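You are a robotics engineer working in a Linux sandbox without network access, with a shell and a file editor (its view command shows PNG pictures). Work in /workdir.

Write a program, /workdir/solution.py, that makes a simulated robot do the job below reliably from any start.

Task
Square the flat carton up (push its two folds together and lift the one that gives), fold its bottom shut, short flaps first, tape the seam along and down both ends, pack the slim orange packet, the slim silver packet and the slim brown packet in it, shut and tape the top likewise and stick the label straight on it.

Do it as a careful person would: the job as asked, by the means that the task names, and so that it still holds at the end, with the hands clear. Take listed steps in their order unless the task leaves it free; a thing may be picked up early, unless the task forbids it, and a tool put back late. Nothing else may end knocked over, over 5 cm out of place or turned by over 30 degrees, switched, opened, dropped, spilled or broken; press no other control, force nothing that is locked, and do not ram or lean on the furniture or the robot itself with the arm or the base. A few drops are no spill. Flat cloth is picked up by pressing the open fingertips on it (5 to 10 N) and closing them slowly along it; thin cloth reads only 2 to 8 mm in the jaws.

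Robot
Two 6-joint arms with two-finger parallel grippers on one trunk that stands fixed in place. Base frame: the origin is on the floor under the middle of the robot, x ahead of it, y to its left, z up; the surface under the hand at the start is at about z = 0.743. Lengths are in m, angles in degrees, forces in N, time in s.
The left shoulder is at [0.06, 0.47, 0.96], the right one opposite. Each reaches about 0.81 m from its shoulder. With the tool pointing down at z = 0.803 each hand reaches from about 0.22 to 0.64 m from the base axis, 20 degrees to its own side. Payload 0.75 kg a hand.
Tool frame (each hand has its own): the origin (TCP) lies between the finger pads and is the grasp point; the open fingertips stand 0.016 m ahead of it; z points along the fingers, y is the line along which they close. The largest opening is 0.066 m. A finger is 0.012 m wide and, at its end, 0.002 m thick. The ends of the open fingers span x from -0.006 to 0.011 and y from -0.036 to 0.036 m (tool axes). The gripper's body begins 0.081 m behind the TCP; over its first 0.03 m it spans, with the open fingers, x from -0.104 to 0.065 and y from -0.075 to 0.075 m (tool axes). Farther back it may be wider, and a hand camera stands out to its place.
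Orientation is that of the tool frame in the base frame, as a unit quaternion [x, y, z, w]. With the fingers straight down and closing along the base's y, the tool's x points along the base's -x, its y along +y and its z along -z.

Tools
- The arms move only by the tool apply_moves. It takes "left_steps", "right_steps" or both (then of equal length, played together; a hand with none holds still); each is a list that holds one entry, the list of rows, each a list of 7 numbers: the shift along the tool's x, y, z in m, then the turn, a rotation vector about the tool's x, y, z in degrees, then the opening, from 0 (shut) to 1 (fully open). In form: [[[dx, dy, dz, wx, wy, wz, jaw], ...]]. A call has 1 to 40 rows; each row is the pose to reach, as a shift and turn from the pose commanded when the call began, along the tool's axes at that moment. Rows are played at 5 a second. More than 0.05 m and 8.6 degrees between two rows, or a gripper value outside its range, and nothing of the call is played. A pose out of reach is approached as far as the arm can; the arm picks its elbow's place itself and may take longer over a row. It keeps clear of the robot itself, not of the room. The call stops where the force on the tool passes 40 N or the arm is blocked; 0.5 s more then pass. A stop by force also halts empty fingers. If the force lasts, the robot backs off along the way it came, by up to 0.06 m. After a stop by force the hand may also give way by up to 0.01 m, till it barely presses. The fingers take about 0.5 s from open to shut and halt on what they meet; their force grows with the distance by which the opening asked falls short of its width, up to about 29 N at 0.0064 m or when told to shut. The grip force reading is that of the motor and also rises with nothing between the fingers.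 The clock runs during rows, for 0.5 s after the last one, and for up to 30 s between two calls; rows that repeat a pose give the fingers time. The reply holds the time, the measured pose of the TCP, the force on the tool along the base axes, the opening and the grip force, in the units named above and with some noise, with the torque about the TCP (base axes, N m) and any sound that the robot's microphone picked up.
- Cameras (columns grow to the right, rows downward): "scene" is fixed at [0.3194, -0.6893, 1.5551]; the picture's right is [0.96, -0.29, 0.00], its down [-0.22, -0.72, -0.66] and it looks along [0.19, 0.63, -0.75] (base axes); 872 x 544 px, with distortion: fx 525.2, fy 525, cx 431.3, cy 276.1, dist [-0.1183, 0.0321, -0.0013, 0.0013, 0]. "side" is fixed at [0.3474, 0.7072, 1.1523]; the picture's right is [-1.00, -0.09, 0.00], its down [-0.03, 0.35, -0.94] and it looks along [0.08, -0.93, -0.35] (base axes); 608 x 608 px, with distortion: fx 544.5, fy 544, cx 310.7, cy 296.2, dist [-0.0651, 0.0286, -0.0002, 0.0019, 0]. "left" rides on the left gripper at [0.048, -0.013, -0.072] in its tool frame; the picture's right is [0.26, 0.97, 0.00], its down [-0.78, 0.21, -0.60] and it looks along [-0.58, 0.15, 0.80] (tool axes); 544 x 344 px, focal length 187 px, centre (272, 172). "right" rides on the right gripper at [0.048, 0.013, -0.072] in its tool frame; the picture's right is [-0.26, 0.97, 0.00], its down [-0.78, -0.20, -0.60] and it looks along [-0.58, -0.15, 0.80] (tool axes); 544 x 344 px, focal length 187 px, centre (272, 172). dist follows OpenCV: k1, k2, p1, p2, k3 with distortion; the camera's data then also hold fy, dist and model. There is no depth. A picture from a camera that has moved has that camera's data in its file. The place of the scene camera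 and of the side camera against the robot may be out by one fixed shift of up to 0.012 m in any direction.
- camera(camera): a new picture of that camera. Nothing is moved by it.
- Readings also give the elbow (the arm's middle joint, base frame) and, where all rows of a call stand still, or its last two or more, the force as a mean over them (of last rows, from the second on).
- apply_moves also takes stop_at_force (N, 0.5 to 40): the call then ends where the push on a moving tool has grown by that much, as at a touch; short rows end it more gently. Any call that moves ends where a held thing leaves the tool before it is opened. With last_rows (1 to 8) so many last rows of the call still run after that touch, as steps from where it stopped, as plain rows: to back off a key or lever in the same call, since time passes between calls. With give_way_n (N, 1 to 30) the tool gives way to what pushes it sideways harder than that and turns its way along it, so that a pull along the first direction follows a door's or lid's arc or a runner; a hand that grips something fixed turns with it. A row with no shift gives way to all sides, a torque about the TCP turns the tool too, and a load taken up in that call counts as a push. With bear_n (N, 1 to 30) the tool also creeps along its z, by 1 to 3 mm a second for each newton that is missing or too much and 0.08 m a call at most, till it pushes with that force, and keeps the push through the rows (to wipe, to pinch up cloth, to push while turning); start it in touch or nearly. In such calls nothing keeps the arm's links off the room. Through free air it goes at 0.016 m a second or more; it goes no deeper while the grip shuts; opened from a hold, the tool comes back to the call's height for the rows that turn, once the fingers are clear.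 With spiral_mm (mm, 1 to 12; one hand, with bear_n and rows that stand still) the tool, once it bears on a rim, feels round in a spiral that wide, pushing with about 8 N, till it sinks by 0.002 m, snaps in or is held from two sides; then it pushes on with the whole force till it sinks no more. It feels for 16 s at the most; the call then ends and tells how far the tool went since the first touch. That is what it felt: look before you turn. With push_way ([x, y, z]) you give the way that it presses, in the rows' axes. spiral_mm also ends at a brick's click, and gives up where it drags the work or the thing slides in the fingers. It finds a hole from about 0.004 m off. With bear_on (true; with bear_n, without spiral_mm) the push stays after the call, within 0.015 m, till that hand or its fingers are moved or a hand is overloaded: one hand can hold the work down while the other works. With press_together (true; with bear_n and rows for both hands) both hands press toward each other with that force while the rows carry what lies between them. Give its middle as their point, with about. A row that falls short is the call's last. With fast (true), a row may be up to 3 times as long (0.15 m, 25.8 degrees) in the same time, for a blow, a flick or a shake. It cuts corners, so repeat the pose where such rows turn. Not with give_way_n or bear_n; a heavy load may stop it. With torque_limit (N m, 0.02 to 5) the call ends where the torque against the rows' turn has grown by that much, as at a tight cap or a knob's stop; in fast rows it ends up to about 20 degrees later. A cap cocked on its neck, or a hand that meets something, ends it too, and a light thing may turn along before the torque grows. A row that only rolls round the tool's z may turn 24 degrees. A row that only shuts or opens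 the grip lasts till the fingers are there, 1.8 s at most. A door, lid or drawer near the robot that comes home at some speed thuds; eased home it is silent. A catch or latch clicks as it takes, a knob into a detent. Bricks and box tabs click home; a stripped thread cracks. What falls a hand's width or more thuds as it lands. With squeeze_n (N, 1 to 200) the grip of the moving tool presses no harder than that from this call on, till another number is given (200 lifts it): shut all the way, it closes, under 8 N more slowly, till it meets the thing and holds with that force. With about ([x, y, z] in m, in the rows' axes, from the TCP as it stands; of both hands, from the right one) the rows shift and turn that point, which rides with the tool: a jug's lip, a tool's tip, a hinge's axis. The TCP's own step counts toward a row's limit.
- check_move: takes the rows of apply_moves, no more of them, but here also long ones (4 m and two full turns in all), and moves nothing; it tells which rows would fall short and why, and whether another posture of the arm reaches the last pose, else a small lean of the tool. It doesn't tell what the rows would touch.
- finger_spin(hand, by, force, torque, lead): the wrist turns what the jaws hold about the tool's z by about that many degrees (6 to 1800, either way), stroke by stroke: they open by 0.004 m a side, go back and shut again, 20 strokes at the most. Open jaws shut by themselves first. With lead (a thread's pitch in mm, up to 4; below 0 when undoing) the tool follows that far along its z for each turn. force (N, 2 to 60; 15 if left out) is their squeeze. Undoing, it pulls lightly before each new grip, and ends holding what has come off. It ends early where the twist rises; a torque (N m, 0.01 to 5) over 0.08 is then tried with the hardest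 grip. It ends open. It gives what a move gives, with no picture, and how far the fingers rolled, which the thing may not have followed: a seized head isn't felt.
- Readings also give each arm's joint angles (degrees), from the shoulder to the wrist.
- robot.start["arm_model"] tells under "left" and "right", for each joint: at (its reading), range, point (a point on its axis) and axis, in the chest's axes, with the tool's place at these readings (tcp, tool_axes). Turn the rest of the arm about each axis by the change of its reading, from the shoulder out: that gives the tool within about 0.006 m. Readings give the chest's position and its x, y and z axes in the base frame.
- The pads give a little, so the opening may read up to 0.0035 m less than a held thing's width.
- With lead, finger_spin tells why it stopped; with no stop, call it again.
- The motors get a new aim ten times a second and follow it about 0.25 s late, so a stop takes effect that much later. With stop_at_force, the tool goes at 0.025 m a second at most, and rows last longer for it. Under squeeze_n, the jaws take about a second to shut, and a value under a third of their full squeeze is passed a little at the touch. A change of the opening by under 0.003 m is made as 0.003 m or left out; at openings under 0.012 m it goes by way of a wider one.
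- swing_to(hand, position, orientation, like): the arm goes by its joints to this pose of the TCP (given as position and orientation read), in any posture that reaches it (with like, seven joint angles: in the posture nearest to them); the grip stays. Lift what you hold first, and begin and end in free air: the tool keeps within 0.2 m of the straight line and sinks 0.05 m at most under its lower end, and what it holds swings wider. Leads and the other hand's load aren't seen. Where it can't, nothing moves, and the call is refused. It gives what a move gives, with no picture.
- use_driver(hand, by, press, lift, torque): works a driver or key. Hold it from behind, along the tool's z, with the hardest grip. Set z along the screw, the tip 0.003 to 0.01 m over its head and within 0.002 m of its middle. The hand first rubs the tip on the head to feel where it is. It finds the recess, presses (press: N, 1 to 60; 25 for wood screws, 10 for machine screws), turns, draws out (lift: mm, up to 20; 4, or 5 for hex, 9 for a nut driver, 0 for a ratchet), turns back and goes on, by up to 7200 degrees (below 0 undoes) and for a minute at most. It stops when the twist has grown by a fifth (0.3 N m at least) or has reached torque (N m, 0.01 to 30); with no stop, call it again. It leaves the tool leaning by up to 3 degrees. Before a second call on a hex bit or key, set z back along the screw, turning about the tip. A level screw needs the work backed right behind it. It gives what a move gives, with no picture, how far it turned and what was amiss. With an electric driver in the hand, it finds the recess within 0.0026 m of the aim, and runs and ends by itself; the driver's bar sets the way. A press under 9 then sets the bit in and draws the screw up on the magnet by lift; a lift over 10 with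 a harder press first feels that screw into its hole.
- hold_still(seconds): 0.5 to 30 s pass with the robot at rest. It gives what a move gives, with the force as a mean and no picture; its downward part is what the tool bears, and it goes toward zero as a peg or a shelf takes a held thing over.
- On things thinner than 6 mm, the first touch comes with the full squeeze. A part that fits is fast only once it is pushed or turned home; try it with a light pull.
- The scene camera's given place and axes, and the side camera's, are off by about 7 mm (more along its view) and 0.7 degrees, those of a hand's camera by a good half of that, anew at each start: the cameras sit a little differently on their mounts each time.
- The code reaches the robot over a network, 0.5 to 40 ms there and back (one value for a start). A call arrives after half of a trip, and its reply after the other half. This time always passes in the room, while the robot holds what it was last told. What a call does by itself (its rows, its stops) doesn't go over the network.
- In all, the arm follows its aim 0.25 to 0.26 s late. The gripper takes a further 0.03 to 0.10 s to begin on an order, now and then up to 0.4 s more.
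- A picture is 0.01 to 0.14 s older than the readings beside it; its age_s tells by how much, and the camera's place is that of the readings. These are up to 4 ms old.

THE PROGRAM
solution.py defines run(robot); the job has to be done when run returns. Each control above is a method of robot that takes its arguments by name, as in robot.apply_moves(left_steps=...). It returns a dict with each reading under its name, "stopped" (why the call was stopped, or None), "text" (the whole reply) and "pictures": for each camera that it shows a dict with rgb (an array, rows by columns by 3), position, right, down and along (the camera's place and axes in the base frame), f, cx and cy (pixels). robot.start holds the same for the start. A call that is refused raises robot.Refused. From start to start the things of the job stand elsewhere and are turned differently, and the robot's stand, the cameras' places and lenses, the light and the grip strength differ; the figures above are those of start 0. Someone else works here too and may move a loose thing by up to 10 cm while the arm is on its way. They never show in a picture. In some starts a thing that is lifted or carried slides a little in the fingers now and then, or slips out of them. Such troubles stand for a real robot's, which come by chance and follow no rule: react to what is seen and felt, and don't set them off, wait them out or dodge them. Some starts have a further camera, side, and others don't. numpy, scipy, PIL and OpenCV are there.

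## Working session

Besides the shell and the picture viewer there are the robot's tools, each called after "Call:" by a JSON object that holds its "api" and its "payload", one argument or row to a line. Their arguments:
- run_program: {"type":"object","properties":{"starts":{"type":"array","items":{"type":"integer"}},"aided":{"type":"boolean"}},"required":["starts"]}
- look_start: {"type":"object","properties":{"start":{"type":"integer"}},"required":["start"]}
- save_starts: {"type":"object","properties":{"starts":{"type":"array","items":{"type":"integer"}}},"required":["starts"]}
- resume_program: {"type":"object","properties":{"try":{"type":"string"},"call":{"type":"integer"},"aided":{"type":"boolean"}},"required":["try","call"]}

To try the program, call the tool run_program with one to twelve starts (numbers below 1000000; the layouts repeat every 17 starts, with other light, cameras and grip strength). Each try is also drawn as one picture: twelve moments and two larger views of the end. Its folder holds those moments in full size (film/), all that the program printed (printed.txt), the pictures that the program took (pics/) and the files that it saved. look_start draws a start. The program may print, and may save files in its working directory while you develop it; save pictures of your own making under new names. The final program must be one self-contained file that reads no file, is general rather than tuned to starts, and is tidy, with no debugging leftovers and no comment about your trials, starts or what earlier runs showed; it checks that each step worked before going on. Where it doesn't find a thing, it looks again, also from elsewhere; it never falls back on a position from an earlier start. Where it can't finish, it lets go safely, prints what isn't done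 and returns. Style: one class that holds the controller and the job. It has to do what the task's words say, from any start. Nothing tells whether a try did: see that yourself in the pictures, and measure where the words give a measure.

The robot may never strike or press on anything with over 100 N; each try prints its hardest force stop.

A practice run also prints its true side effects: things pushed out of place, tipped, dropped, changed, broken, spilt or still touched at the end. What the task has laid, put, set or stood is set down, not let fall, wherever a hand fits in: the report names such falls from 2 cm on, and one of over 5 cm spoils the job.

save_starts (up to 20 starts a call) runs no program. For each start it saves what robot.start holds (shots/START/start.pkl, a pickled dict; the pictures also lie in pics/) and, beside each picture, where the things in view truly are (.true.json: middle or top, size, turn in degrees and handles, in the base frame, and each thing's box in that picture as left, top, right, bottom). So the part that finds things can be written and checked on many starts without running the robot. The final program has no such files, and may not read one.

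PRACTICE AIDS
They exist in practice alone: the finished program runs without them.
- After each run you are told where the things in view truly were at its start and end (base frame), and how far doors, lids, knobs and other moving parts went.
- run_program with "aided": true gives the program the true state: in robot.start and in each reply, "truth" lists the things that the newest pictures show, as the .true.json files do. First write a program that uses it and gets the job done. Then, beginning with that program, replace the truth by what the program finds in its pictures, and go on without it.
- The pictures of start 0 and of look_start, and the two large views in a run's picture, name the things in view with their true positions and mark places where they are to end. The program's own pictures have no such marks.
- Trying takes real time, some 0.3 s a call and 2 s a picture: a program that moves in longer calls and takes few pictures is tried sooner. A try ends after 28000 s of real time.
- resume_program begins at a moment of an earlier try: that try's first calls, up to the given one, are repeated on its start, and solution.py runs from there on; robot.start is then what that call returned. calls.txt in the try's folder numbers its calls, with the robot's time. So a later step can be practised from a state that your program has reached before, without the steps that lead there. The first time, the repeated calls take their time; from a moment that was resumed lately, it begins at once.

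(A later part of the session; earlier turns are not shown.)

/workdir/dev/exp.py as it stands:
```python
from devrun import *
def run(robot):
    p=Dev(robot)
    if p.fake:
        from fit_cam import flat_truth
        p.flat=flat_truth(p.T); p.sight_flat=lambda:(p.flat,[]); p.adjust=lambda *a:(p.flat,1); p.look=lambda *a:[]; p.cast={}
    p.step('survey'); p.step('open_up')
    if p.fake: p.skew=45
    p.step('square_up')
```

View /workdir/v/m.png

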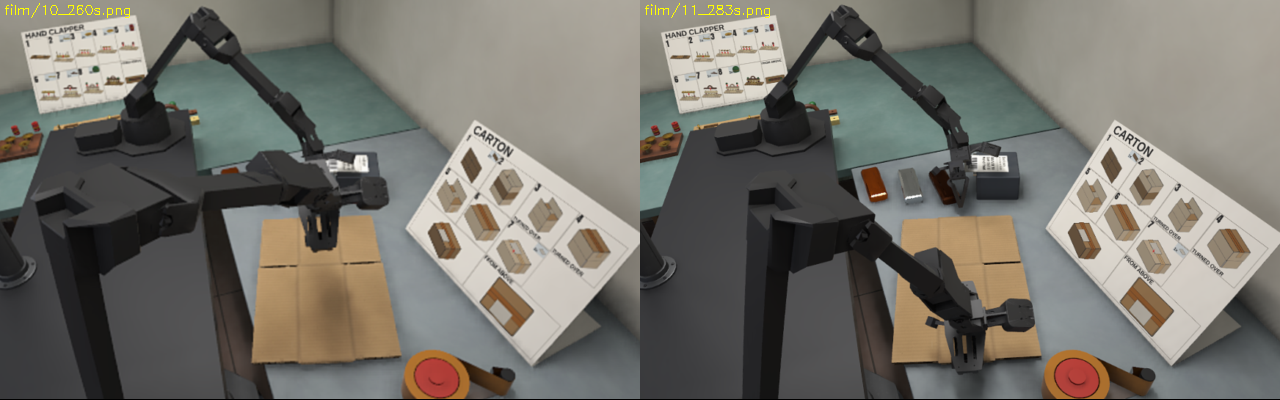

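```bash
cd /workdir; ls dev; wc -l dev/*.py; cat solution.py
```

```text
__pycache__
cal.pkl
camfits.pkl
col.py
core.py
core2.py
crop.py
devrun.py
dry.py
exp.py
exp_tape2.py
fit_cam.py
fit_cam2.py
fit_cam3.py
fit_cam4.py
fit_k.py
fit_servo.py
last.sh
lay.py
mc.py
montage.py
off.py
outs.sh
show.py
sol.py
t1.py
t2.py
t3.py
t4.py
t5.py
tools.py
   23 dev/col.py
  145 dev/core.py
  105 dev/core2.py
    4 dev/crop.py
   48 dev/devrun.py
   41 dev/dry.py
    9 dev/exp.py
   20 dev/exp_tape2.py
   33 dev/fit_cam.py
   39 dev/fit_cam2.py
   25 dev/fit_cam3.py
   28 dev/fit_cam4.py
   12 dev/fit_k.py
   29 dev/fit_servo.py
   18 dev/lay.py
    5 dev/mc.py
   15 dev/montage.py
   27 dev/off.py
    3 dev/show.py
  696 dev/sol.py
   14 dev/t1.py
   15 dev/t2.py
   11 dev/t3.py
   14 dev/t4.py
   23 dev/t5.py
   36 dev/tools.py
 1438 total
import sys, traceback
def run(robot):
    sys.path.insert(0,'/workdir/dev')
    src=open('/workdir/dev/exp.py').read()
    open('exp_used.py','w').write(src)
    g={}
    out=sys.stdout; sys.stdout=open('out.txt','w',buffering=1)
    try:
        exec(compile(src,'exp.py','exec'),g)
        g['run'](robot)
    except Exception:
        print(traceback.format_exc(-2)[-400:]); print(traceback.format_exc()[-80:],file=out)
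    sys.stdout=out
```

```bash
cd /workdir; cat dev/sol.py
```

```text
"""Set up a flat carton, tape its bottom, pack it, tape its top and label it.

Lengths are in m, angles in degrees, forces in N; poses are 4 x 4 matrices in the base frame.
"""
import itertools

import cv2
import numpy as np
from scipy.optimize import least_squares
from scipy.spatial.transform import Rotation

HANDS = ("left", "right")
SIDE = {"left": 1, "right": -1}
X, Y, Z = np.eye(3)

# The arms: link lengths, joint limits, and how their soft joints yield.
UPPER_ARM, FOREARM, HAND_LENGTH, ELBOW_CROOK = 0.3059, 0.300, 0.1998, 11.23
JOINT_MIN = np.array([-174, -103, 24, -174, 4, -174])
JOINT_MAX = np.array([174, 69.5, 177, 174, 125, 174])
JOINT_SPARE = np.array([3, 3, 8, 20, 11, 10])
JOINT_SENSE = {"left": np.array([-1, 1, 1, -1, 1, -1]), "right": np.ones(6)}
SHOULDER = {hand: np.array([0.06, 0.47 * SIDE[hand], 0.96]) for hand in HANDS}
FRICTION_LAG = np.array([0.2, 0.68, 0.47, 0.24, 0.18, 0.35])
YIELD_PER_NM = np.array([0.68, 0.28, 0.38, 0.72, 0.15, 4.5])
SAG_PER_LEVER = np.array([[0, 0, 0, 0], [3.3, 1.7, 1.0, 0.2], [0, 1.7, 0.7, 0],
                          [0, 0, 2.5, 1.3], [0, 0, 1.6, 0.6], [0, 0, 0, -0.8]])
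FINGERTIP = np.array([0.003, 0, 0.016])
OPENING = 0.066

# The carton, from its middle: outer half length and width, flap hinge, flap end.
HALF_LENGTH, HALF_WIDTH, HINGE, RIM = 0.123, 0.088, 0.051, 0.136
BOARD_TINT = np.array([0.23, 0.33])
ON_THE_LEVEL = (30, 30, 0, 0, 0, 10)
LEANS = (5, 10, 15, 20, 0, -10, -20, 25, 30, 35, 40, 45)
NEARBY = np.arange(-0.13, 0.131, 0.01)


# ---------------------------------------------------------------- geometry

def sin(angle):
    return np.sin(np.radians(angle))


def cos(angle):
    return np.cos(np.radians(angle))


def unit(vectors):
    vectors = np.asarray(vectors, float)
    return vectors / (np.linalg.norm(vectors, axis=-1, keepdims=True) + 1e-12)


def pose(position=(0, 0, 0), axes=np.eye(3)):
    result = np.eye(4)
    result[:3, :3], result[:3, 3] = axes[:3, :3], position
    return result


def shift(x=0.0, y=0.0, z=0.0):
    return pose((x, y, z))


def turn(axis, angle=1.0):
    return pose(axes=cv2.Rodrigues(np.radians(angle) * np.asarray(axis, float))[0])


def nudge(six):
    """A small displacement given as a shift in mm and a rotation vector in degrees."""
    return pose(six[:3] / 1000, turn(six[3:]))


def inverse(frame):
    return pose(-frame[:3, :3].T @ frame[:3, 3], frame[:3, :3].T)


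def at(frame, points):
    return np.asarray(points, float) @ frame[:3, :3].T + frame[:3, 3]


def aim(z_way, x_way):
    """The orientation with its z along z_way and its x as near to x_way as can be."""
    z_way = unit(z_way)
    y_way = unit(np.cross(z_way, x_way))
    return pose(axes=np.stack([np.cross(y_way, z_way), y_way, z_way], axis=1))


def heading(frame):
    return np.degrees(np.arctan2(frame[1, 0], frame[0, 0]))


def rotation_vector(frame):
    return Rotation.from_matrix(frame[:3, :3]).as_rotvec(degrees=True)


def gap(first, second):
    """Distance and angle between two poses."""
    step = inverse(first) @ second
    return np.linalg.norm(step[:3, 3]), np.linalg.norm(rotation_vector(step))


def blend(first, second, share):
    axes = first @ turn(rotation_vector(inverse(first) @ second), share)
    return pose(first[:3, 3] * (1 - share) + second[:3, 3] * share, axes)


def block(xs, ys, zs):
    return np.array(list(itertools.product(xs, ys, zs)), float)


def tip_at(frame, point, axes, finger=0):
    """The tool pose that puts the fingertips (or one open finger, +1 or -1) at a frame's point."""
    return frame @ pose(point, axes) @ pose(-FINGERTIP - finger * OPENING / 2 * Y)


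# ---------------------------------------------------------------- kinematics

def arm_chain(hand, joints):
    """Tool pose, and a point and the axis of each joint."""
    q = joints * JOINT_SENSE[hand]
    waist = turn(Z, q[0])
    elbow = SHOULDER[hand] + UPPER_ARM * (waist @ turn(Y, q[1] + ELBOW_CROOK))[:3, 2]
    forearm = waist @ turn(Y, q[1] + q[2]) @ turn(Z, q[3])
    wrist = elbow + FOREARM * forearm[:3, 2]
    tool = pose(wrist, forearm @ turn(Y, q[4]) @ turn(Z, q[5])) @ shift(z=HAND_LENGTH)
    points = np.array([SHOULDER[hand]] * 2 + [elbow] + [wrist] * 3)
    axes = np.array([Z, waist[:3, 1], waist[:3, 1], forearm[:3, 2], forearm[:3, 1], tool[:3, 2]])
    return tool, points, axes * JOINT_SENSE[hand][:, None]


def tool_pose(hand, joints):
    return arm_chain(hand, joints)[0]


def arm_joints(hand, tool):
    """Joint angles for a tool pose, limits aside; None beyond the arm's length."""
    wrist = tool[:3, 3] - HAND_LENGTH * tool[:3, 2] - SHOULDER[hand]
    span = np.linalg.norm(wrist)
    if not 0.05 < span < UPPER_ARM + FOREARM - 0.002:
        return None
    inner = np.degrees(np.arccos((UPPER_ARM**2 + FOREARM**2 - span**2) / (2 * UPPER_ARM * FOREARM)))
    rise = np.degrees(np.arccos((UPPER_ARM**2 + span**2 - FOREARM**2) / (2 * UPPER_ARM * span)))
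    waist = np.degrees(np.arctan2(wrist[1], wrist[0]))
    shoulder = np.degrees(np.arccos(wrist[2] / span)) - rise - ELBOW_CROOK
    elbow = 180 - inner + ELBOW_CROOK
    rest = inverse(turn(Z, waist) @ turn(Y, shoulder + elbow)) @ tool
    hand_angles = np.degrees([np.arctan2(rest[1, 2], rest[0, 2]), np.arccos(np.clip(rest[2, 2], -1, 1)),
                              np.arctan2(rest[2, 1], -rest[2, 0])])
    return np.array([waist, shoulder, elbow, *hand_angles]) * JOINT_SENSE[hand]


def arm_balls(hand, joints, opening):
    """Balls (x, y, z, radius) that enclose an arm."""
    tool, points, _ = arm_chain(hand, joints)
    rods = [(points[0] - 0.12 * Z, 0.09, points[0], 0.07), (points[0], 0.07, points[2], 0.08),
            (points[2], 0.06, points[3], 0.05), (points[3], 0.06, at(tool, -0.11 * Z), 0.05),
            (at(tool, (0, -0.06, -0.095)), 0.035, at(tool, (0, 0.06, -0.095)), 0.035),
            (at(tool, (-0.085, 0, -0.115)), 0.045, at(tool, (0.05, 0, -0.105)), 0.03)]
    rods += [(at(tool, FINGERTIP + side * opening / 2 * Y), 0.012,
              at(tool, (0, side * (opening / 2 + 0.025), -0.06)), 0.038) for side in (-1, 1)]
    return np.vstack([np.linspace([*a, r_a], [*b, r_b], 10) for a, r_a, b, r_b in rods])


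# ---------------------------------------------------------------- pictures

def project(view, eye, points):
    """Pixel places of points; those behind the camera land far outside the picture."""
    local = at(inverse(eye), points)
    depth = np.maximum(local[..., 2], 1e-3)
    x, y = local[..., 0] / depth, local[..., 1] / depth
    k1, k2, p1, p2, k3 = view["dist"]
    r2 = np.minimum(x * x + y * y, 2.0)
    gain = 1 + r2 * (k1 + r2 * (k2 + r2 * k3))
    bent = [x * gain + 2 * p1 * x * y + p2 * (r2 + 2 * x * x), y * gain + 2 * p2 * x * y + p1 * (r2 + 2 * y * y)]
    return np.stack(bent, axis=-1) * view["focus"] + view["centre"] + 1e5 * (local[..., 2:] < 1e-3)


def sample(image, pixels):
    """Bilinear values at a two-dimensional array of pixel places; 0 outside."""
    return cv2.remap(image, np.clip(pixels - 0.5, -9, 9999).astype(np.float32), None, cv2.INTER_LINEAR)


def outline(corners, eye, spacing=0.008):
    """Points along the silhouette of a convex body seen from eye, with their edges' and outward ways."""
    rays = corners - eye
    toward = np.clip(eye, corners.min(axis=0), corners.max(axis=0)) - eye + 1e-6
    flat = rays @ aim(toward, (0.3, 0.5, 0.8))[:3, :3]
    ring = corners[cv2.convexHull((flat[:, :2] / flat[:, 2:]).astype(np.float32), returnPoints=False)[:, 0]]
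    points, along = [], []
    for start, end in zip(ring, np.roll(ring, 1, axis=0)):
        count = max(1, int(np.linalg.norm(end - start) / spacing))
        points += [start + (end - start) * (k + 0.5) / count for k in range(count)]
        along += [unit(end - start)] * count
    points, along = np.array(points), np.array(along)
    out = unit(np.cross(along, points - eye))
    return points, along, out * np.sign(np.sum(out * (points - corners.mean(axis=0)), axis=1))[:, None]


def colour_map(view, colour):
    """+1 where a picture shows that colour, -1 where it shows another, 0 where the robot hides it."""
    if colour not in view:
        red, yellow = view["tint"][..., 0], view["tint"][..., 1]
        tests = {
            "board": lambda: (yellow > 0.22) & (red > 0.12) & (red < np.minimum(yellow + 0.03, 0.35 + yellow / 4)),
            "tape": lambda: (yellow > 0.56) & (red > 0.3) & (red < 0.58),
            "red": lambda: (red > 0.5) & (yellow < 0.3 * red),
            "foil": lambda: (red > 0.33 + yellow / 4) & (yellow > 0.35 * red),
        }
        view[colour] = np.where(tests[colour](), 1, np.where(view["robot"], 0, -1)).astype(np.float32)
    return view[colour]


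def edge_matches(view, eye, shape, frame, reach):
    """Pair silhouette points of a shape with the colour edges found within reach of them.

    Gives the points in the shape's frame, the edges' pixels, and their outward normals.
    """
    found = []
    for corners, colour in shape:
        points, along, out = outline(corners, at(inverse(frame), eye[:3, 3]))
        pixels, ahead, beside = (project(view, eye, at(frame, points + 0.001 * way)) for way in (0, along, out))
        normals = unit((ahead - pixels)[:, ::-1] * (1, -1))
        scale = np.sum((beside - pixels) * normals, axis=1) * 1000
        normals *= np.sign(scale)[:, None]
        limit = np.clip(reach * np.abs(scale), 2.5, 50)[:, None]
        steps = np.arange(-np.ceil(limit.max()) - 4, np.ceil(limit.max()) + 4.1, 0.5)
        probes = pixels[:, None] + steps[:, None] * normals[:, None]
        member, rgb = sample(colour_map(view, colour), probes), sample(view["rgb"], probes)
        contrast = np.linalg.norm(rgb[:, 6:-10] - rgb[:, 10:-6], axis=2)
        border = (member[:, 4:-12] > 0) & (member[:, 13:-3] < -0.5) & (member[:, 16:] < -0.5)
        steps = steps[8:-8]
        score = contrast * border * (np.abs(steps) < limit) * (1 - 0.4 * np.abs(steps) / limit)
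        best = np.clip(score.argmax(axis=1), 1, len(steps) - 2)
        rows = np.arange(len(best))
        before, peak, after = (contrast[rows, best + k] for k in (-1, 0, 1))
        offset = steps[best] + 0.25 * np.clip((after - before) / np.maximum(2 * peak - before - after, 1e-3), -1, 1)
        good = score[rows, best] > 8
        found.append((points[good], (pixels + offset[:, None] * normals)[good], normals[good]))
    return [np.vstack(column) for column in zip(*found)]


def misfit(view, eye, frame, matches):
    points, pixels, normals = matches
    return np.sum((project(view, eye, at(frame, points)) - pixels) * normals, axis=1)


# ---------------------------------------------------------------- shapes: lists of (convex body, colour)

# The flat carton's frame lies under the middle of its lowest long wall, x toward the fold that gives.
FLAT_SHEET = [(block((-0.118, 0.288), (-RIM, RIM), (0.01,)), "board")]
FLAT_FLAPS = [(np.array([(x, side * y, z) for x, z in ends for y in (0.06, rim)]), "board") for side in (-1, 1)
              for ends, rim in ((((-0.117, 0.0065), (0.04, 0.0114)), 0.1333),
                                (((0.06, 0.0125), (0.287, 0.0125)), 0.1363))]


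def lying_tube(skew):
    """The carton on its side, its end walls at this angle to the table."""
    lean, height = 0.173 * cos(skew), 0.003 + 0.173 * sin(skew)
    ends = np.array([-HALF_LENGTH, HALF_LENGTH])
    return [(np.vstack([block(ends, (-RIM, RIM), (0,)), block(ends + lean, (-RIM, RIM), (height,))]), "board")]


def standing_box(below, above):
    return [(block((-HALF_LENGTH, HALF_LENGTH), (-HALF_WIDTH, HALF_WIDTH), (-below, above)), "board")]


class CartonPacker:
    """The controller for the two soft arms and the cameras, and the job that they do."""

    def __init__(self, robot):
        self.robot = robot
        self.reading = robot.start
        self.fixed_cameras = [name for name in robot.start["pictures"] if name not in HANDS]
        self.zero_error = {hand: np.zeros(6) for hand in HANDS}
        self.mount_error = {name: np.zeros(6) for name in (*HANDS, *self.fixed_cameras)}
        self.cast = {name: np.array([-0.03, 0.01]) for name in self.mount_error}
        self.jaw = {hand: 1.0 for hand in HANDS}
        self.ordered, self.target, self.trend, self.trim, self.push, self.pushing = {}, {}, {}, {}, {}, {}
        self.take_over()
        self.sounds = []
        self.table = None   # height of the table
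        self.flat = None    # frame of the carton while it lies
        self.skew = 2.0     # angle of its walls while it lies
        self.box = None     # frame of the carton's middle once it stands, x along the seam
        self.spot = None    # where both hands can work on it

    # ------------------------------------------------------------ moving

    def call(self, control, **arguments):
        reply = getattr(self.robot, control)(**arguments)
        if "left_position" in reply:
            self.reading = reply
        self.sounds += [line for line in reply["text"].splitlines() if line.startswith("heard")]
        return reply

    def joints(self, hand):
        return np.delete(self.reading[hand + "_joint angles"], 2)

    def width(self, hand):
        return self.reading[hand + "_gripper_width"]

    def tool(self, hand):
        """Where a tool truly is."""
        return tool_pose(hand, self.joints(hand) + self.zero_error[hand])

    def goal(self, hand):
        return tool_pose(hand, self.target[hand])

    def take_over(self):
        """Go on from where the arms stand, as at the start and after a stop."""
        for hand in HANDS:
            self.ordered[hand] = pose(self.reading[hand + "_position"],
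                                      Rotation.from_quat(self.reading[hand + "_orientation"]).as_matrix())
            self.target[hand] = self.joints(hand) + self.zero_error[hand]
            self.trend[hand], self.trim[hand] = np.zeros(6), np.zeros(6)
            self.push[hand], self.pushing[hand] = np.zeros(3), np.zeros(3)

    def reaches(self, hand, tool, spare=0):
        joints = arm_joints(hand, tool)
        return joints is not None and np.all((JOINT_MIN + spare < joints - self.zero_error[hand])
                                             & (joints - self.zero_error[hand] < JOINT_MAX - spare))

    def solve(self, hand, tool):
        if not self.reaches(hand, tool):
            raise RuntimeError(f"the {hand} hand can't reach {tool[:3, 3].round(2)}")
        return arm_joints(hand, tool)

    def first_reachable(self, hand, options, poses_of):
        """The first of the options whose poses the hand can all take, if possible with room to spare."""
        for spare, option in itertools.product((JOINT_SPARE, 0), options):
            if all(self.reaches(hand, tool, spare) for tool in poses_of(option)):
                return option
        raise RuntimeError(f"the {hand} hand can't reach its work")

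    def order(self, hand, joints):
        """The pose to command so that an arm comes to these joints despite sag, friction and its push."""
        self.trend[hand] = np.clip(self.trend[hand] + (joints - self.target[hand]) / 0.15, -1, 1)
< truncated lines 337-428 >
...first_reachable(hand, options, lambda tool: [tool])
        self.travel(speed=0.15, **tools)

    def stand_by(self, point, height, hands=HANDS):
        """Put the open hands to both sides of a point, at a height over the table, looking at it."""
        tools = {}
        for hand in hands:
            self.jaw[hand] = 1.0
            place = np.array([0.36, np.clip(point[1], -0.12, 0.1) + 0.26 * SIDE[hand], self.table + height])
            tools[hand] = pose(place, aim(point - place, -Z))
        self.travel(**tools)

    # ------------------------------------------------------------ seeing

    def look(self, *names):
        return [self.digest(name, self.call("camera", camera=name)["pictures"][name]) for name in names]

    def eye(self, view):
        """The true pose of the camera that took a picture."""
        name, stated = view["name"], view["stated"]
        if name in HANDS:
            stated = tool_pose(name, view["joints"] + self.zero_error[name]) @ view["on_tool"]
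        return stated @ nudge(self.mount_error[name])

    def digest(self, name, picture):
        """Turn a picture into a view: lens, place, smoothed colours, tints, and where the robot is in it."""
        rgb = cv2.GaussianBlur(picture["rgb"].astype(np.float32), (0, 0), 0.7)
        axes = Rotation.from_matrix(np.stack([picture[key] for key in ("right", "down", "along")], axis=1))
        view = {"name": name, "rgb": rgb, "stated": pose(picture["position"], axes.as_matrix()),
                "focus": np.array([picture["f"], picture.get("fy", picture["f"])]),
                "centre": np.array([picture["cx"], picture["cy"]]),
                "dist": np.array(picture.get("dist", np.zeros(5)), float),
                "tint": -np.diff(np.log(rgb + 8), axis=2) - self.cast[name]}
        if name in HANDS:
            view["joints"] = self.joints(name)
            view["on_tool"] = inverse(tool_pose(name, view["joints"])) @ view["stated"]
        rows, columns = rgb.shape[:2]
        grid = (np.mgrid[2:columns:4, 2:rows:4].T - view["centre"]) / view["focus"]
        straight = cv2.undistortPoints(grid.reshape(-1, 1, 2), np.eye(3), view["dist"]).reshape(grid.shape)
        rays = unit(np.dstack([straight, np.ones(grid.shape[:2])]))
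        balls = np.vstack([arm_balls(hand, self.joints(hand) + self.zero_error[hand], self.width(hand))
                           for hand in HANDS])
        centres = at(inverse(self.eye(view)), balls[:, :3])
        covered = (rays @ centres.T > np.sqrt(np.abs(np.sum(centres**2, axis=1) - balls[:, 3]**2))).any(axis=2)
        grey = (np.abs(view["tint"]).max(axis=2) < 0.2) & (rgb[..., 1] < 115)
        view["robot"] = grey & (cv2.resize(covered.astype(np.uint8), (columns, rows)) > 0)
        return view

    def search(self, shape, frame, views, xs, ys, yaws, margin=0.012):
        """Try a shape at level shifts and turns from a frame; give the best place and its score, up to 1."""
        shifts = block(xs, ys, (0,))
        best = (-1.0, frame)
        for yaw in yaws:
            turned = pose(frame[:3, 3], turn(Z, yaw) @ frame)
            scores = []
            for view, (corners, colour) in itertools.product(views, shape):
                eye = self.eye(view)
                points, _, out = outline(corners, at(inverse(turned), eye[:3, 3]), 1.5 * margin)
                inside, outside = (sample(colour_map(view, colour),
                                          project(view, eye, shifts[:, None] + at(turned, points + way * out)))
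                                   for way in (-margin, margin))
                scores.append(inside - np.maximum(outside, 0))
            scores = np.hstack(scores).mean(axis=1)
            if scores.max() > best[0]:
                best = (scores.max(), pose(shifts[scores.argmax()]) @ turned)
        return best[1], best[0]

    def fit(self, shape, frame, views, spread, reaches=(0.02, 0.01, 0.005)):
        """Refine a shape's pose on its edges; spread is its doubt in mm and degrees along its own axes.

        Gives the pose and the number of edge points that agree with it.
        """
        eyes, change, spread = [self.eye(view) for view in views], np.zeros(6), np.array(spread, float)
        for reach in reaches:
            matches = [edge_matches(view, eye, shape, frame @ nudge(change * spread), reach)
                       for view, eye in zip(views, eyes)]

            def residuals(trial):
                moved = frame @ nudge(trial * spread)
                return np.hstack([misfit(view, eye, moved, match) for view, eye, match in zip(views, eyes, matches)]
                                 + [trial / 2] * 16)

            change = least_squares(residuals, change, loss="cauchy", f_scale=200 * reach, max_nfev=15).x
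        return frame @ nudge(change * spread), int(np.sum(np.abs(residuals(change)[:-96]) < 2))

    def adjust(self, flat, views):
        """Fit the errors of the arms and cameras, and the flat carton's pose, to pictures of that carton."""
        moved = np.zeros(6)
        unknowns = [(moved, (30, 30, 30, 0, 0, 10))]
        unknowns += [(self.zero_error[hand], (1.5, 1, 1, 4, 3, 4)) for hand in HANDS]
        unknowns += [(error, (4, 4, 6, 0.4, 0.4, 0.4) if name in HANDS else (9, 9, 12, 0.7, 0.7, 0.7))
                     for name, error in self.mount_error.items()]
        ends = np.cumsum([len(spread) for _, spread in unknowns])

        def residuals(trial):
            for (values, spread), part in zip(unknowns, np.split(trial, ends[:-1])):
                values[:] = part * spread
            return np.hstack([misfit(view, self.eye(view), flat @ nudge(moved), match)
                              for view, match in zip(views, matches)] + [trial / 4] * 36)

        solution = np.zeros(ends[-1])
        for reach in (0.06, 0.04, 0.02, 0.01, 0.004):
            matches = [edge_matches(view, self.eye(view), FLAT_FLAPS, flat @ nudge(moved), reach) for view in views]
            solution = least_squares(residuals, solution, loss="cauchy", f_scale=150 * reach, max_nfev=12).x
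            left_over = np.abs(residuals(solution)[:-36 * ends[-1]])
        return flat @ nudge(moved), np.mean(left_over < 1)

    # ------------------------------------------------------------ the flat carton

    def survey_poses(self, hand, middle):
        """Ten unlike postures from which a hand's camera sees a point of the table."""
        options = []
        for *offset, roll in itertools.product((-0.17, -0.07, 0.03), (-0.1, 0.04, 0.18, 0.3), (0.17, 0.29),
                                               range(0, 360, 30)):
            offset = np.multiply(offset, (1, SIDE[hand], 1))
            tool = pose(middle + offset, aim(-offset, X) @ turn(Z, roll) @ turn(Y, 10))
            joints = arm_joints(hand, tool)
            if joints is not None and tool[0, 3] > 0.26 and tool[1, 3] * SIDE[hand] > -0.15 \
                    and np.all(np.abs(joints - (30, 10, 100, 0, 65, 0)) < (60, 55, 55, 125, 45, 140)):
                options.append(joints)
        chosen, weights = [self.target[hand]], (2, 2, 2, 1, 2, 0.7)
        for _ in range(10):
            chosen.append(max(options, key=lambda q: np.linalg.norm((q - chosen) * weights, axis=1).min()))
        route = [chosen.pop(0)]
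        while chosen:
            route.append(chosen.pop(np.abs(route[-1] - chosen).max(axis=1).argmin()))
        return [tool_pose(hand, joints) for joints in route[1:]]

    def sight_flat(self):
        """The flat carton's rough frame, from the cameras that are fixed."""
        views = self.look(*self.fixed_cameras)
        flat, score = self.search(FLAT_SHEET, pose((0.43, 0, 0.74), turn(Z, -85)), views[:1],
                                  np.arange(-0.2, 0.2, 0.012), np.arange(-0.35, 0.35, 0.012), range(-50, 51, 5))
        if score < 0.3:
            raise RuntimeError("the flat carton isn't in sight")
        return self.fit(FLAT_FLAPS, flat, views[:1], ON_THE_LEVEL)[0], views

    def survey(self):
        """Look at the flat carton from many postures, to learn its place and the robot's own errors."""
        parked = {hand: pose((0.33, 0.38 * SIDE[hand], 1.03), aim(-Z, -X)) for hand in HANDS}
        self.jaw = {hand: 1.0 for hand in HANDS}
        before, views = self.sight_flat()
        self.table = before[2, 3]
        for hand, other in (HANDS, HANDS[::-1]):
            self.travel(**{other: parked[other]})
            for tool in self.survey_poses(hand, at(before, 0.085 * X)):
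                self.travel(**{hand: tool})
                self.wait(0.5)
                views += self.look(hand)
        self.stand_by(at(before, 0.085 * X), 0.25)
        after, more = self.sight_flat()
        self.flat, agreement = self.adjust(before, views + more)
        self.table = self.flat[2, 3]
        middle = at(self.flat, block(np.linspace(-0.1, 0.27, 12), np.linspace(-0.11, 0.11, 8), (0.01,)))
        for name in self.cast:
            tints = np.vstack([sample(view["tint"], project(view, self.eye(view), middle[None]))[0]
                               for view in views + more if view["name"] == name])
            self.cast[name] += np.median([BOARD_TINT, *tints[tints.sum(axis=1) > 0.35]], axis=0) - BOARD_TINT
        return gap(before, after)[0] < 0.008 and agreement > 0.7

    def find_lying(self, skews):
        """Find the lying carton again, and which of these angles its walls have; gives how far it moved."""
        views, known = self.look(*HANDS, "scene"), self.flat
        tries = [(*self.search(lying_tube(skew), known, views, NEARBY, NEARBY, range(-24, 25, 6)), skew)
                 for skew in skews]
        frame, score, skew = max(tries, key=lambda found: found[1])
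        if score < 0.15:
            raise RuntimeError("the carton isn't in sight")
        if skew < 10:
            self.flat, self.skew = self.fit(FLAT_FLAPS, frame, views, ON_THE_LEVEL)[0], skew
        else:
            tries = [(*self.fit(lying_tube(near), frame, views, ON_THE_LEVEL), near)
                     for near in range(skew - 9, skew + 10, 3)]
            self.flat, _, self.skew = max(tries, key=lambda found: found[1])
        return gap(known, self.flat)[0]

    def fold_tip(self, x, z, lean, back, finger=0):
        """A fingertip in the lying carton's cross-section; the hand leans along x, and back to the robot."""
        return tip_at(self.flat, (x, 0, z), turn(X, back) @ aim((-sin(lean), 0, -cos(lean)), -Y), finger)

    def open_up(self, attempt):
        """Push the two folds together and lift the one that gives."""
        height, force = ((0.0105, 18), (0.009, 22), (0.0115, 25), (0.01, 27))[attempt % 4]

        def left(out, z, back):
            return self.fold_tip(-0.121 - out, z, -35, back)

        def right(out, angle, back):
            return self.fold_tip(0.121 + out + 0.17 * cos(angle), height - angle / 10000 + 0.17 * sin(angle),
                                 18 + angle / 5, back, -1)

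        for _ in range(3):
            back_left = self.first_reachable("left", LEANS, lambda b: [left(-0.02, 0, b), left(0.04, 0.1, b)])
            back_right = self.first_reachable("right", LEANS,
                                              lambda b: [right(-0.02, 0, b), right(-0.02, 80, b)])
            self.jaw = {"left": 0.0, "right": 1.0}
            self.travel(left=shift(z=0.09) @ left(0.008, 0, back_left), right=shift(z=0.08) @ right(0.008, 0, back_right))
            if self.find_lying([2]) < 0.01:
                break

        def hands(out, *angles):
            return {"left": [left(out, 0.0015, back_left)] * len(angles),
                    "right": [right(out, angle, back_right) for angle in angles]}

        def squeeze(newtons):
            return {hand: SIDE[hand] * newtons * self.flat[:3, 0] for hand in HANDS}

        self.move(**hands(0.008, 0))
        self.move(**hands(0.003, 0))
        self.settle("right")
        self.move(**hands(0, 0))
        self.press(**squeeze(force - 5))
        self.push = squeeze(force)
        self.move(speed=0.02, **hands(0, 3, 6, 9))
        self.push = squeeze(8)
        self.move(speed=0.04, **hands(0, 15, 20, 25, 30))
        span = np.linalg.norm(at(self.tool("left"), FINGERTIP) - at(self.tool("right"), FINGERTIP - OPENING / 2 * Y))
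        self.push = squeeze(4)
        self.move(speed=0.06, **hands(0, *(range(35, 81, 5) if span < 0.404 else (10, 0))))
        if span < 0.404:
            self.wait(3)
            self.push = squeeze(1)
            self.move(speed=0.06, **hands(0, 70, 60, 50))
        self.push = squeeze(0)
        self.move(**{hand: pose(0.02 * Z - 0.025 * SIDE[hand] * self.flat[:3, 0]) @ self.goal(hand) for hand in HANDS})
        return self.check_lying() > 25

    def check_lying(self):
        self.rise(0.2)
        self.stand_by(at(self.flat, (0.06, 0, 0.03)), 0.25)
        self.find_lying([2, 20, 35, 50, 65, 80, 95])
        return self.skew

    def square_up(self, attempt):
        """Bend the walls well past square and hold them there, so that they spring back to square."""
        slide, along = 0.05, self.flat[:3, 0]

        def left(x, z, back):
            return self.fold_tip(x - 0.122, z, -35, back)

        def hook(x, angle, back):
            return self.fold_tip(x + 0.123 + 0.156 * cos(angle), 0.003 + 0.156 * sin(angle), 22, back, -1)

        def top(angle, back):
            return self.fold_tip(slide + 0.06 + 0.173 * cos(angle), 0.003 + 0.173 * sin(angle), 13, back, 1)

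        start = min(self.skew - 8, 75)
        back_left = self.first_reachable("left", LEANS, lambda b: [left(slide, 0, b), left(-0.03, 0.1, b)])
        back = self.first_reachable("right", LEANS, lambda b: [hook(0, start, b), top(140, b)])
        self.jaw = {"left": 0.0, "right": 1.0}
        self.travel(left=left(-0.03, 0.1, back_left), right=shift(z=0.06) @ hook(0.03, start, back))
        if self.find_lying([self.skew]) > 0.015:
            return False
        self.move(left=left(-0.008, 0.002, back_left), right=hook(0.015, start, back))
        self.push = {"left": 3 * along, "right": -3 * along}
        shares = np.linspace(0, 1, 8)
        self.move(speed=0.06, left=[left(slide * share, 0.002, back_left) for share in shares],
                  right=[hook(slide * share, start + (84 - start) * share, back) for share in shares])
        self.move(right=top(84, back))
        self.press(left=0 * Z, right=-4 * along - 12 * Z)
        self.travel(left=left(slide - 0.03, 0.08, back_left))
        self.stand_by(self.flat[:3, 3] + 0.08 * Y, 0.22, ["left"])
        self.move(speed=0.06, right=[top(angle, back) for angle in range(90, 136, 5)])
        self.wait(9)
        self.push["right"] = -4 * Z
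        self.move(speed=0.06, right=[top(angle, back) for angle in range(130, 84, -5)])
        self.push["right"] = 0 * Z
        self.move(speed=0.06, right=pose(0.05 * along + 0.04 * Z) @ self.goal("right"))
        return self.check_lying() > 68
```

```bash
cd /workdir; sed -n 330,432p dev/sol.py
```

```text
            if all(self.reaches(hand, tool, spare) for tool in poses_of(option)):
                return option
        raise RuntimeError(f"the {hand} hand can't reach its work")

    def order(self, hand, joints):
        """The pose to command so that an arm comes to these joints despite sag, friction and its push."""
        self.trend[hand] = np.clip(self.trend[hand] + (joints - self.target[hand]) / 0.15, -1, 1)
        self.target[hand] = joints
        missing = self.push[hand] - self.pushing[hand]
        self.pushing[hand] = self.pushing[hand] + unit(missing) * min(2.5, np.linalg.norm(missing))
        tool, points, axes = arm_chain(hand, joints)
        levers = [points[2] - points[1], points[3] - points[2], 0.2 * tool[:3, 2], -0.1 * tool[:3, 0]]
        sag = np.sum(SAG_PER_LEVER * (axes @ np.cross(levers, -Z).T), axis=1)
        give = YIELD_PER_NM * (np.cross(axes, tool[:3, 3] - points) @ self.pushing[hand])
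        lead = FRICTION_LAG * self.trend[hand] + self.trim[hand] + give - sag
        return tool_pose(hand, np.clip(joints - self.zero_error[hand] + lead, JOINT_MIN, JOINT_MAX))

    def play(self, paths, **options):
        """Run equally long lists of joint angles, one row for each."""
        rows = [{hand: self.ordered[hand] for hand in paths}]
        for joints in zip(*paths.values()):
            last, new = rows[-1], {hand: self.order(hand, q) for hand, q in zip(paths, joints)}
            parts = int(np.max([np.divide(gap(last[hand], new[hand]), (0.048, 8.4)) for hand in paths])) + 1
            rows += [{hand: blend(last[hand], new[hand], (k + 1) / parts) for hand in paths} for k in range(parts)]
        for first in range(1, len(rows), 40):
            batch, steps = rows[first:first + 40], {}
            for hand in paths:
                relative = [inverse(self.ordered[hand]) @ row[hand] for row in batch]
                steps[hand + "_steps"] = [[np.r_[step[:3, 3], rotation_vector(step), self.jaw[hand]].tolist()
                                           for step in relative]]
            reply = self.call("apply_moves", **steps, **options)
            if reply["stopped"] or "out of reach" in reply["text"]:
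                self.take_over()
                raise RuntimeError(reply["stopped"] or "a pose was out of reach")
            self.ordered.update(batch[-1])

    def move(self, speed=0.1, about=np.zeros(3), **tools):
        """Take the hands together along straight lines through a pose, or equally many poses, each."""
        ways = {hand: [self.goal(hand), *np.reshape(poses, (-1, 4, 4))] @ pose(about) for hand, poses in tools.items()}
        paths = {hand: [] for hand in tools}
        for k in range(1, len(next(iter(ways.values())))):
            rows = int(np.max([np.divide(gap(way[k - 1], way[k]), (0.2 * speed, 6)) for way in ways.values()])) + 1
            for hand, way in ways.items():
                paths[hand] += [self.solve(hand, blend(way[k - 1], way[k], (row + 1) / rows) @ pose(-about))
                                for row in range(rows)]
        self.play(paths)

    def travel(self, speed=0.2, **tools):
        """Move through free air: the tool point goes straight while the wrist joints turn evenly."""
        ends = {hand: self.solve(hand, tool) for hand, tool in tools.items()}
        rows = 1 + int(max(max(gap(self.goal(hand), tools[hand])[0] / (0.2 * speed),
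                               np.abs(ends[hand] - self.target[hand]).max() / 6.5) for hand in tools))
        paths = {}
        for hand in tools:
            self.trim[hand] = np.zeros(6)
            paths[hand] = np.linspace(self.target[hand], ends[hand], rows + 1)[1:]
            places = np.linspace(self.goal(hand)[:3, 3], tools[hand][:3, 3], rows + 1)[1:]
            for joints, place in zip(paths[hand], places):
                for _ in range(4):
                    tool, points, axes = arm_chain(hand, joints)
                    slope = np.cross(axes[:3], tool[:3, 3] - points[:3])
                    joints[:3] += np.degrees(np.linalg.solve(slope @ slope.T + 1e-3 * np.eye(3),
                                                             slope @ (place - tool[:3, 3])))
        self.play(paths)

    def press(self, **forces):
        """Let the hands push with these forces where they stand."""
        self.push.update(forces)
        rows = 1 + int(max(np.linalg.norm(force - self.pushing[hand]) for hand, force in forces.items()) / 2.5)
        self.play({hand: [self.target[hand]] * rows for hand in forces})

    def settle(self, *hands):
        """Trim away what the readings show to be left between free hands and their goals."""
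        for _ in range(3):
            off = [hand for hand in hands if gap(self.tool(hand), self.goal(hand))[0] > 0.0012]
            for hand in off:
                error = self.target[hand] - self.joints(hand) - self.zero_error[hand]
                self.trim[hand] = self.trim[hand] + np.clip(np.where(np.abs(error) > 0.06, 0.8 * error, 0), -1, 1)
                self.trend[hand] = np.where(np.abs(error) > 0.1, np.sign(error), self.trend[hand])
            if off:
                self.play({hand: [self.target[hand]] for hand in off})

    def grip(self, hand, opening, squeeze=200):
        self.jaw[hand] = opening / OPENING
        self.play({hand: [self.target[hand]] * 2}, squeeze_n=squeeze)

    def wait(self, seconds):
        self.call("hold_still", seconds=seconds)

    def rise(self, height, hands=HANDS):
        """Stop pushing and take the hands up to a height over the table, drawing them in if need be."""
        tools = {}
        for hand in hands:
            self.push[hand] = np.zeros(3)
            raised = shift(z=max(0.0, self.table + height - self.goal(hand)[2, 3])) @ self.goal(hand)
            inward = unit((SHOULDER[hand] - raised[:3, 3]) * (1, 1, 0))
            options = [pose(inward * draw) @ raised for draw in (0, 0.03, 0.06, 0.1)]
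            options += [pose(option[:3, 3], aim(-Z - 0.4 * inward, inward)) for option in options]
            tools[hand] = self.first_reachable(hand, options, lambda tool: [tool])
        self.travel(speed=0.15, **tools)

    def stand_by(self, point, height, hands=HANDS):
        """Put the open hands to both sides of a point, at a height over the table, looking at it."""
```

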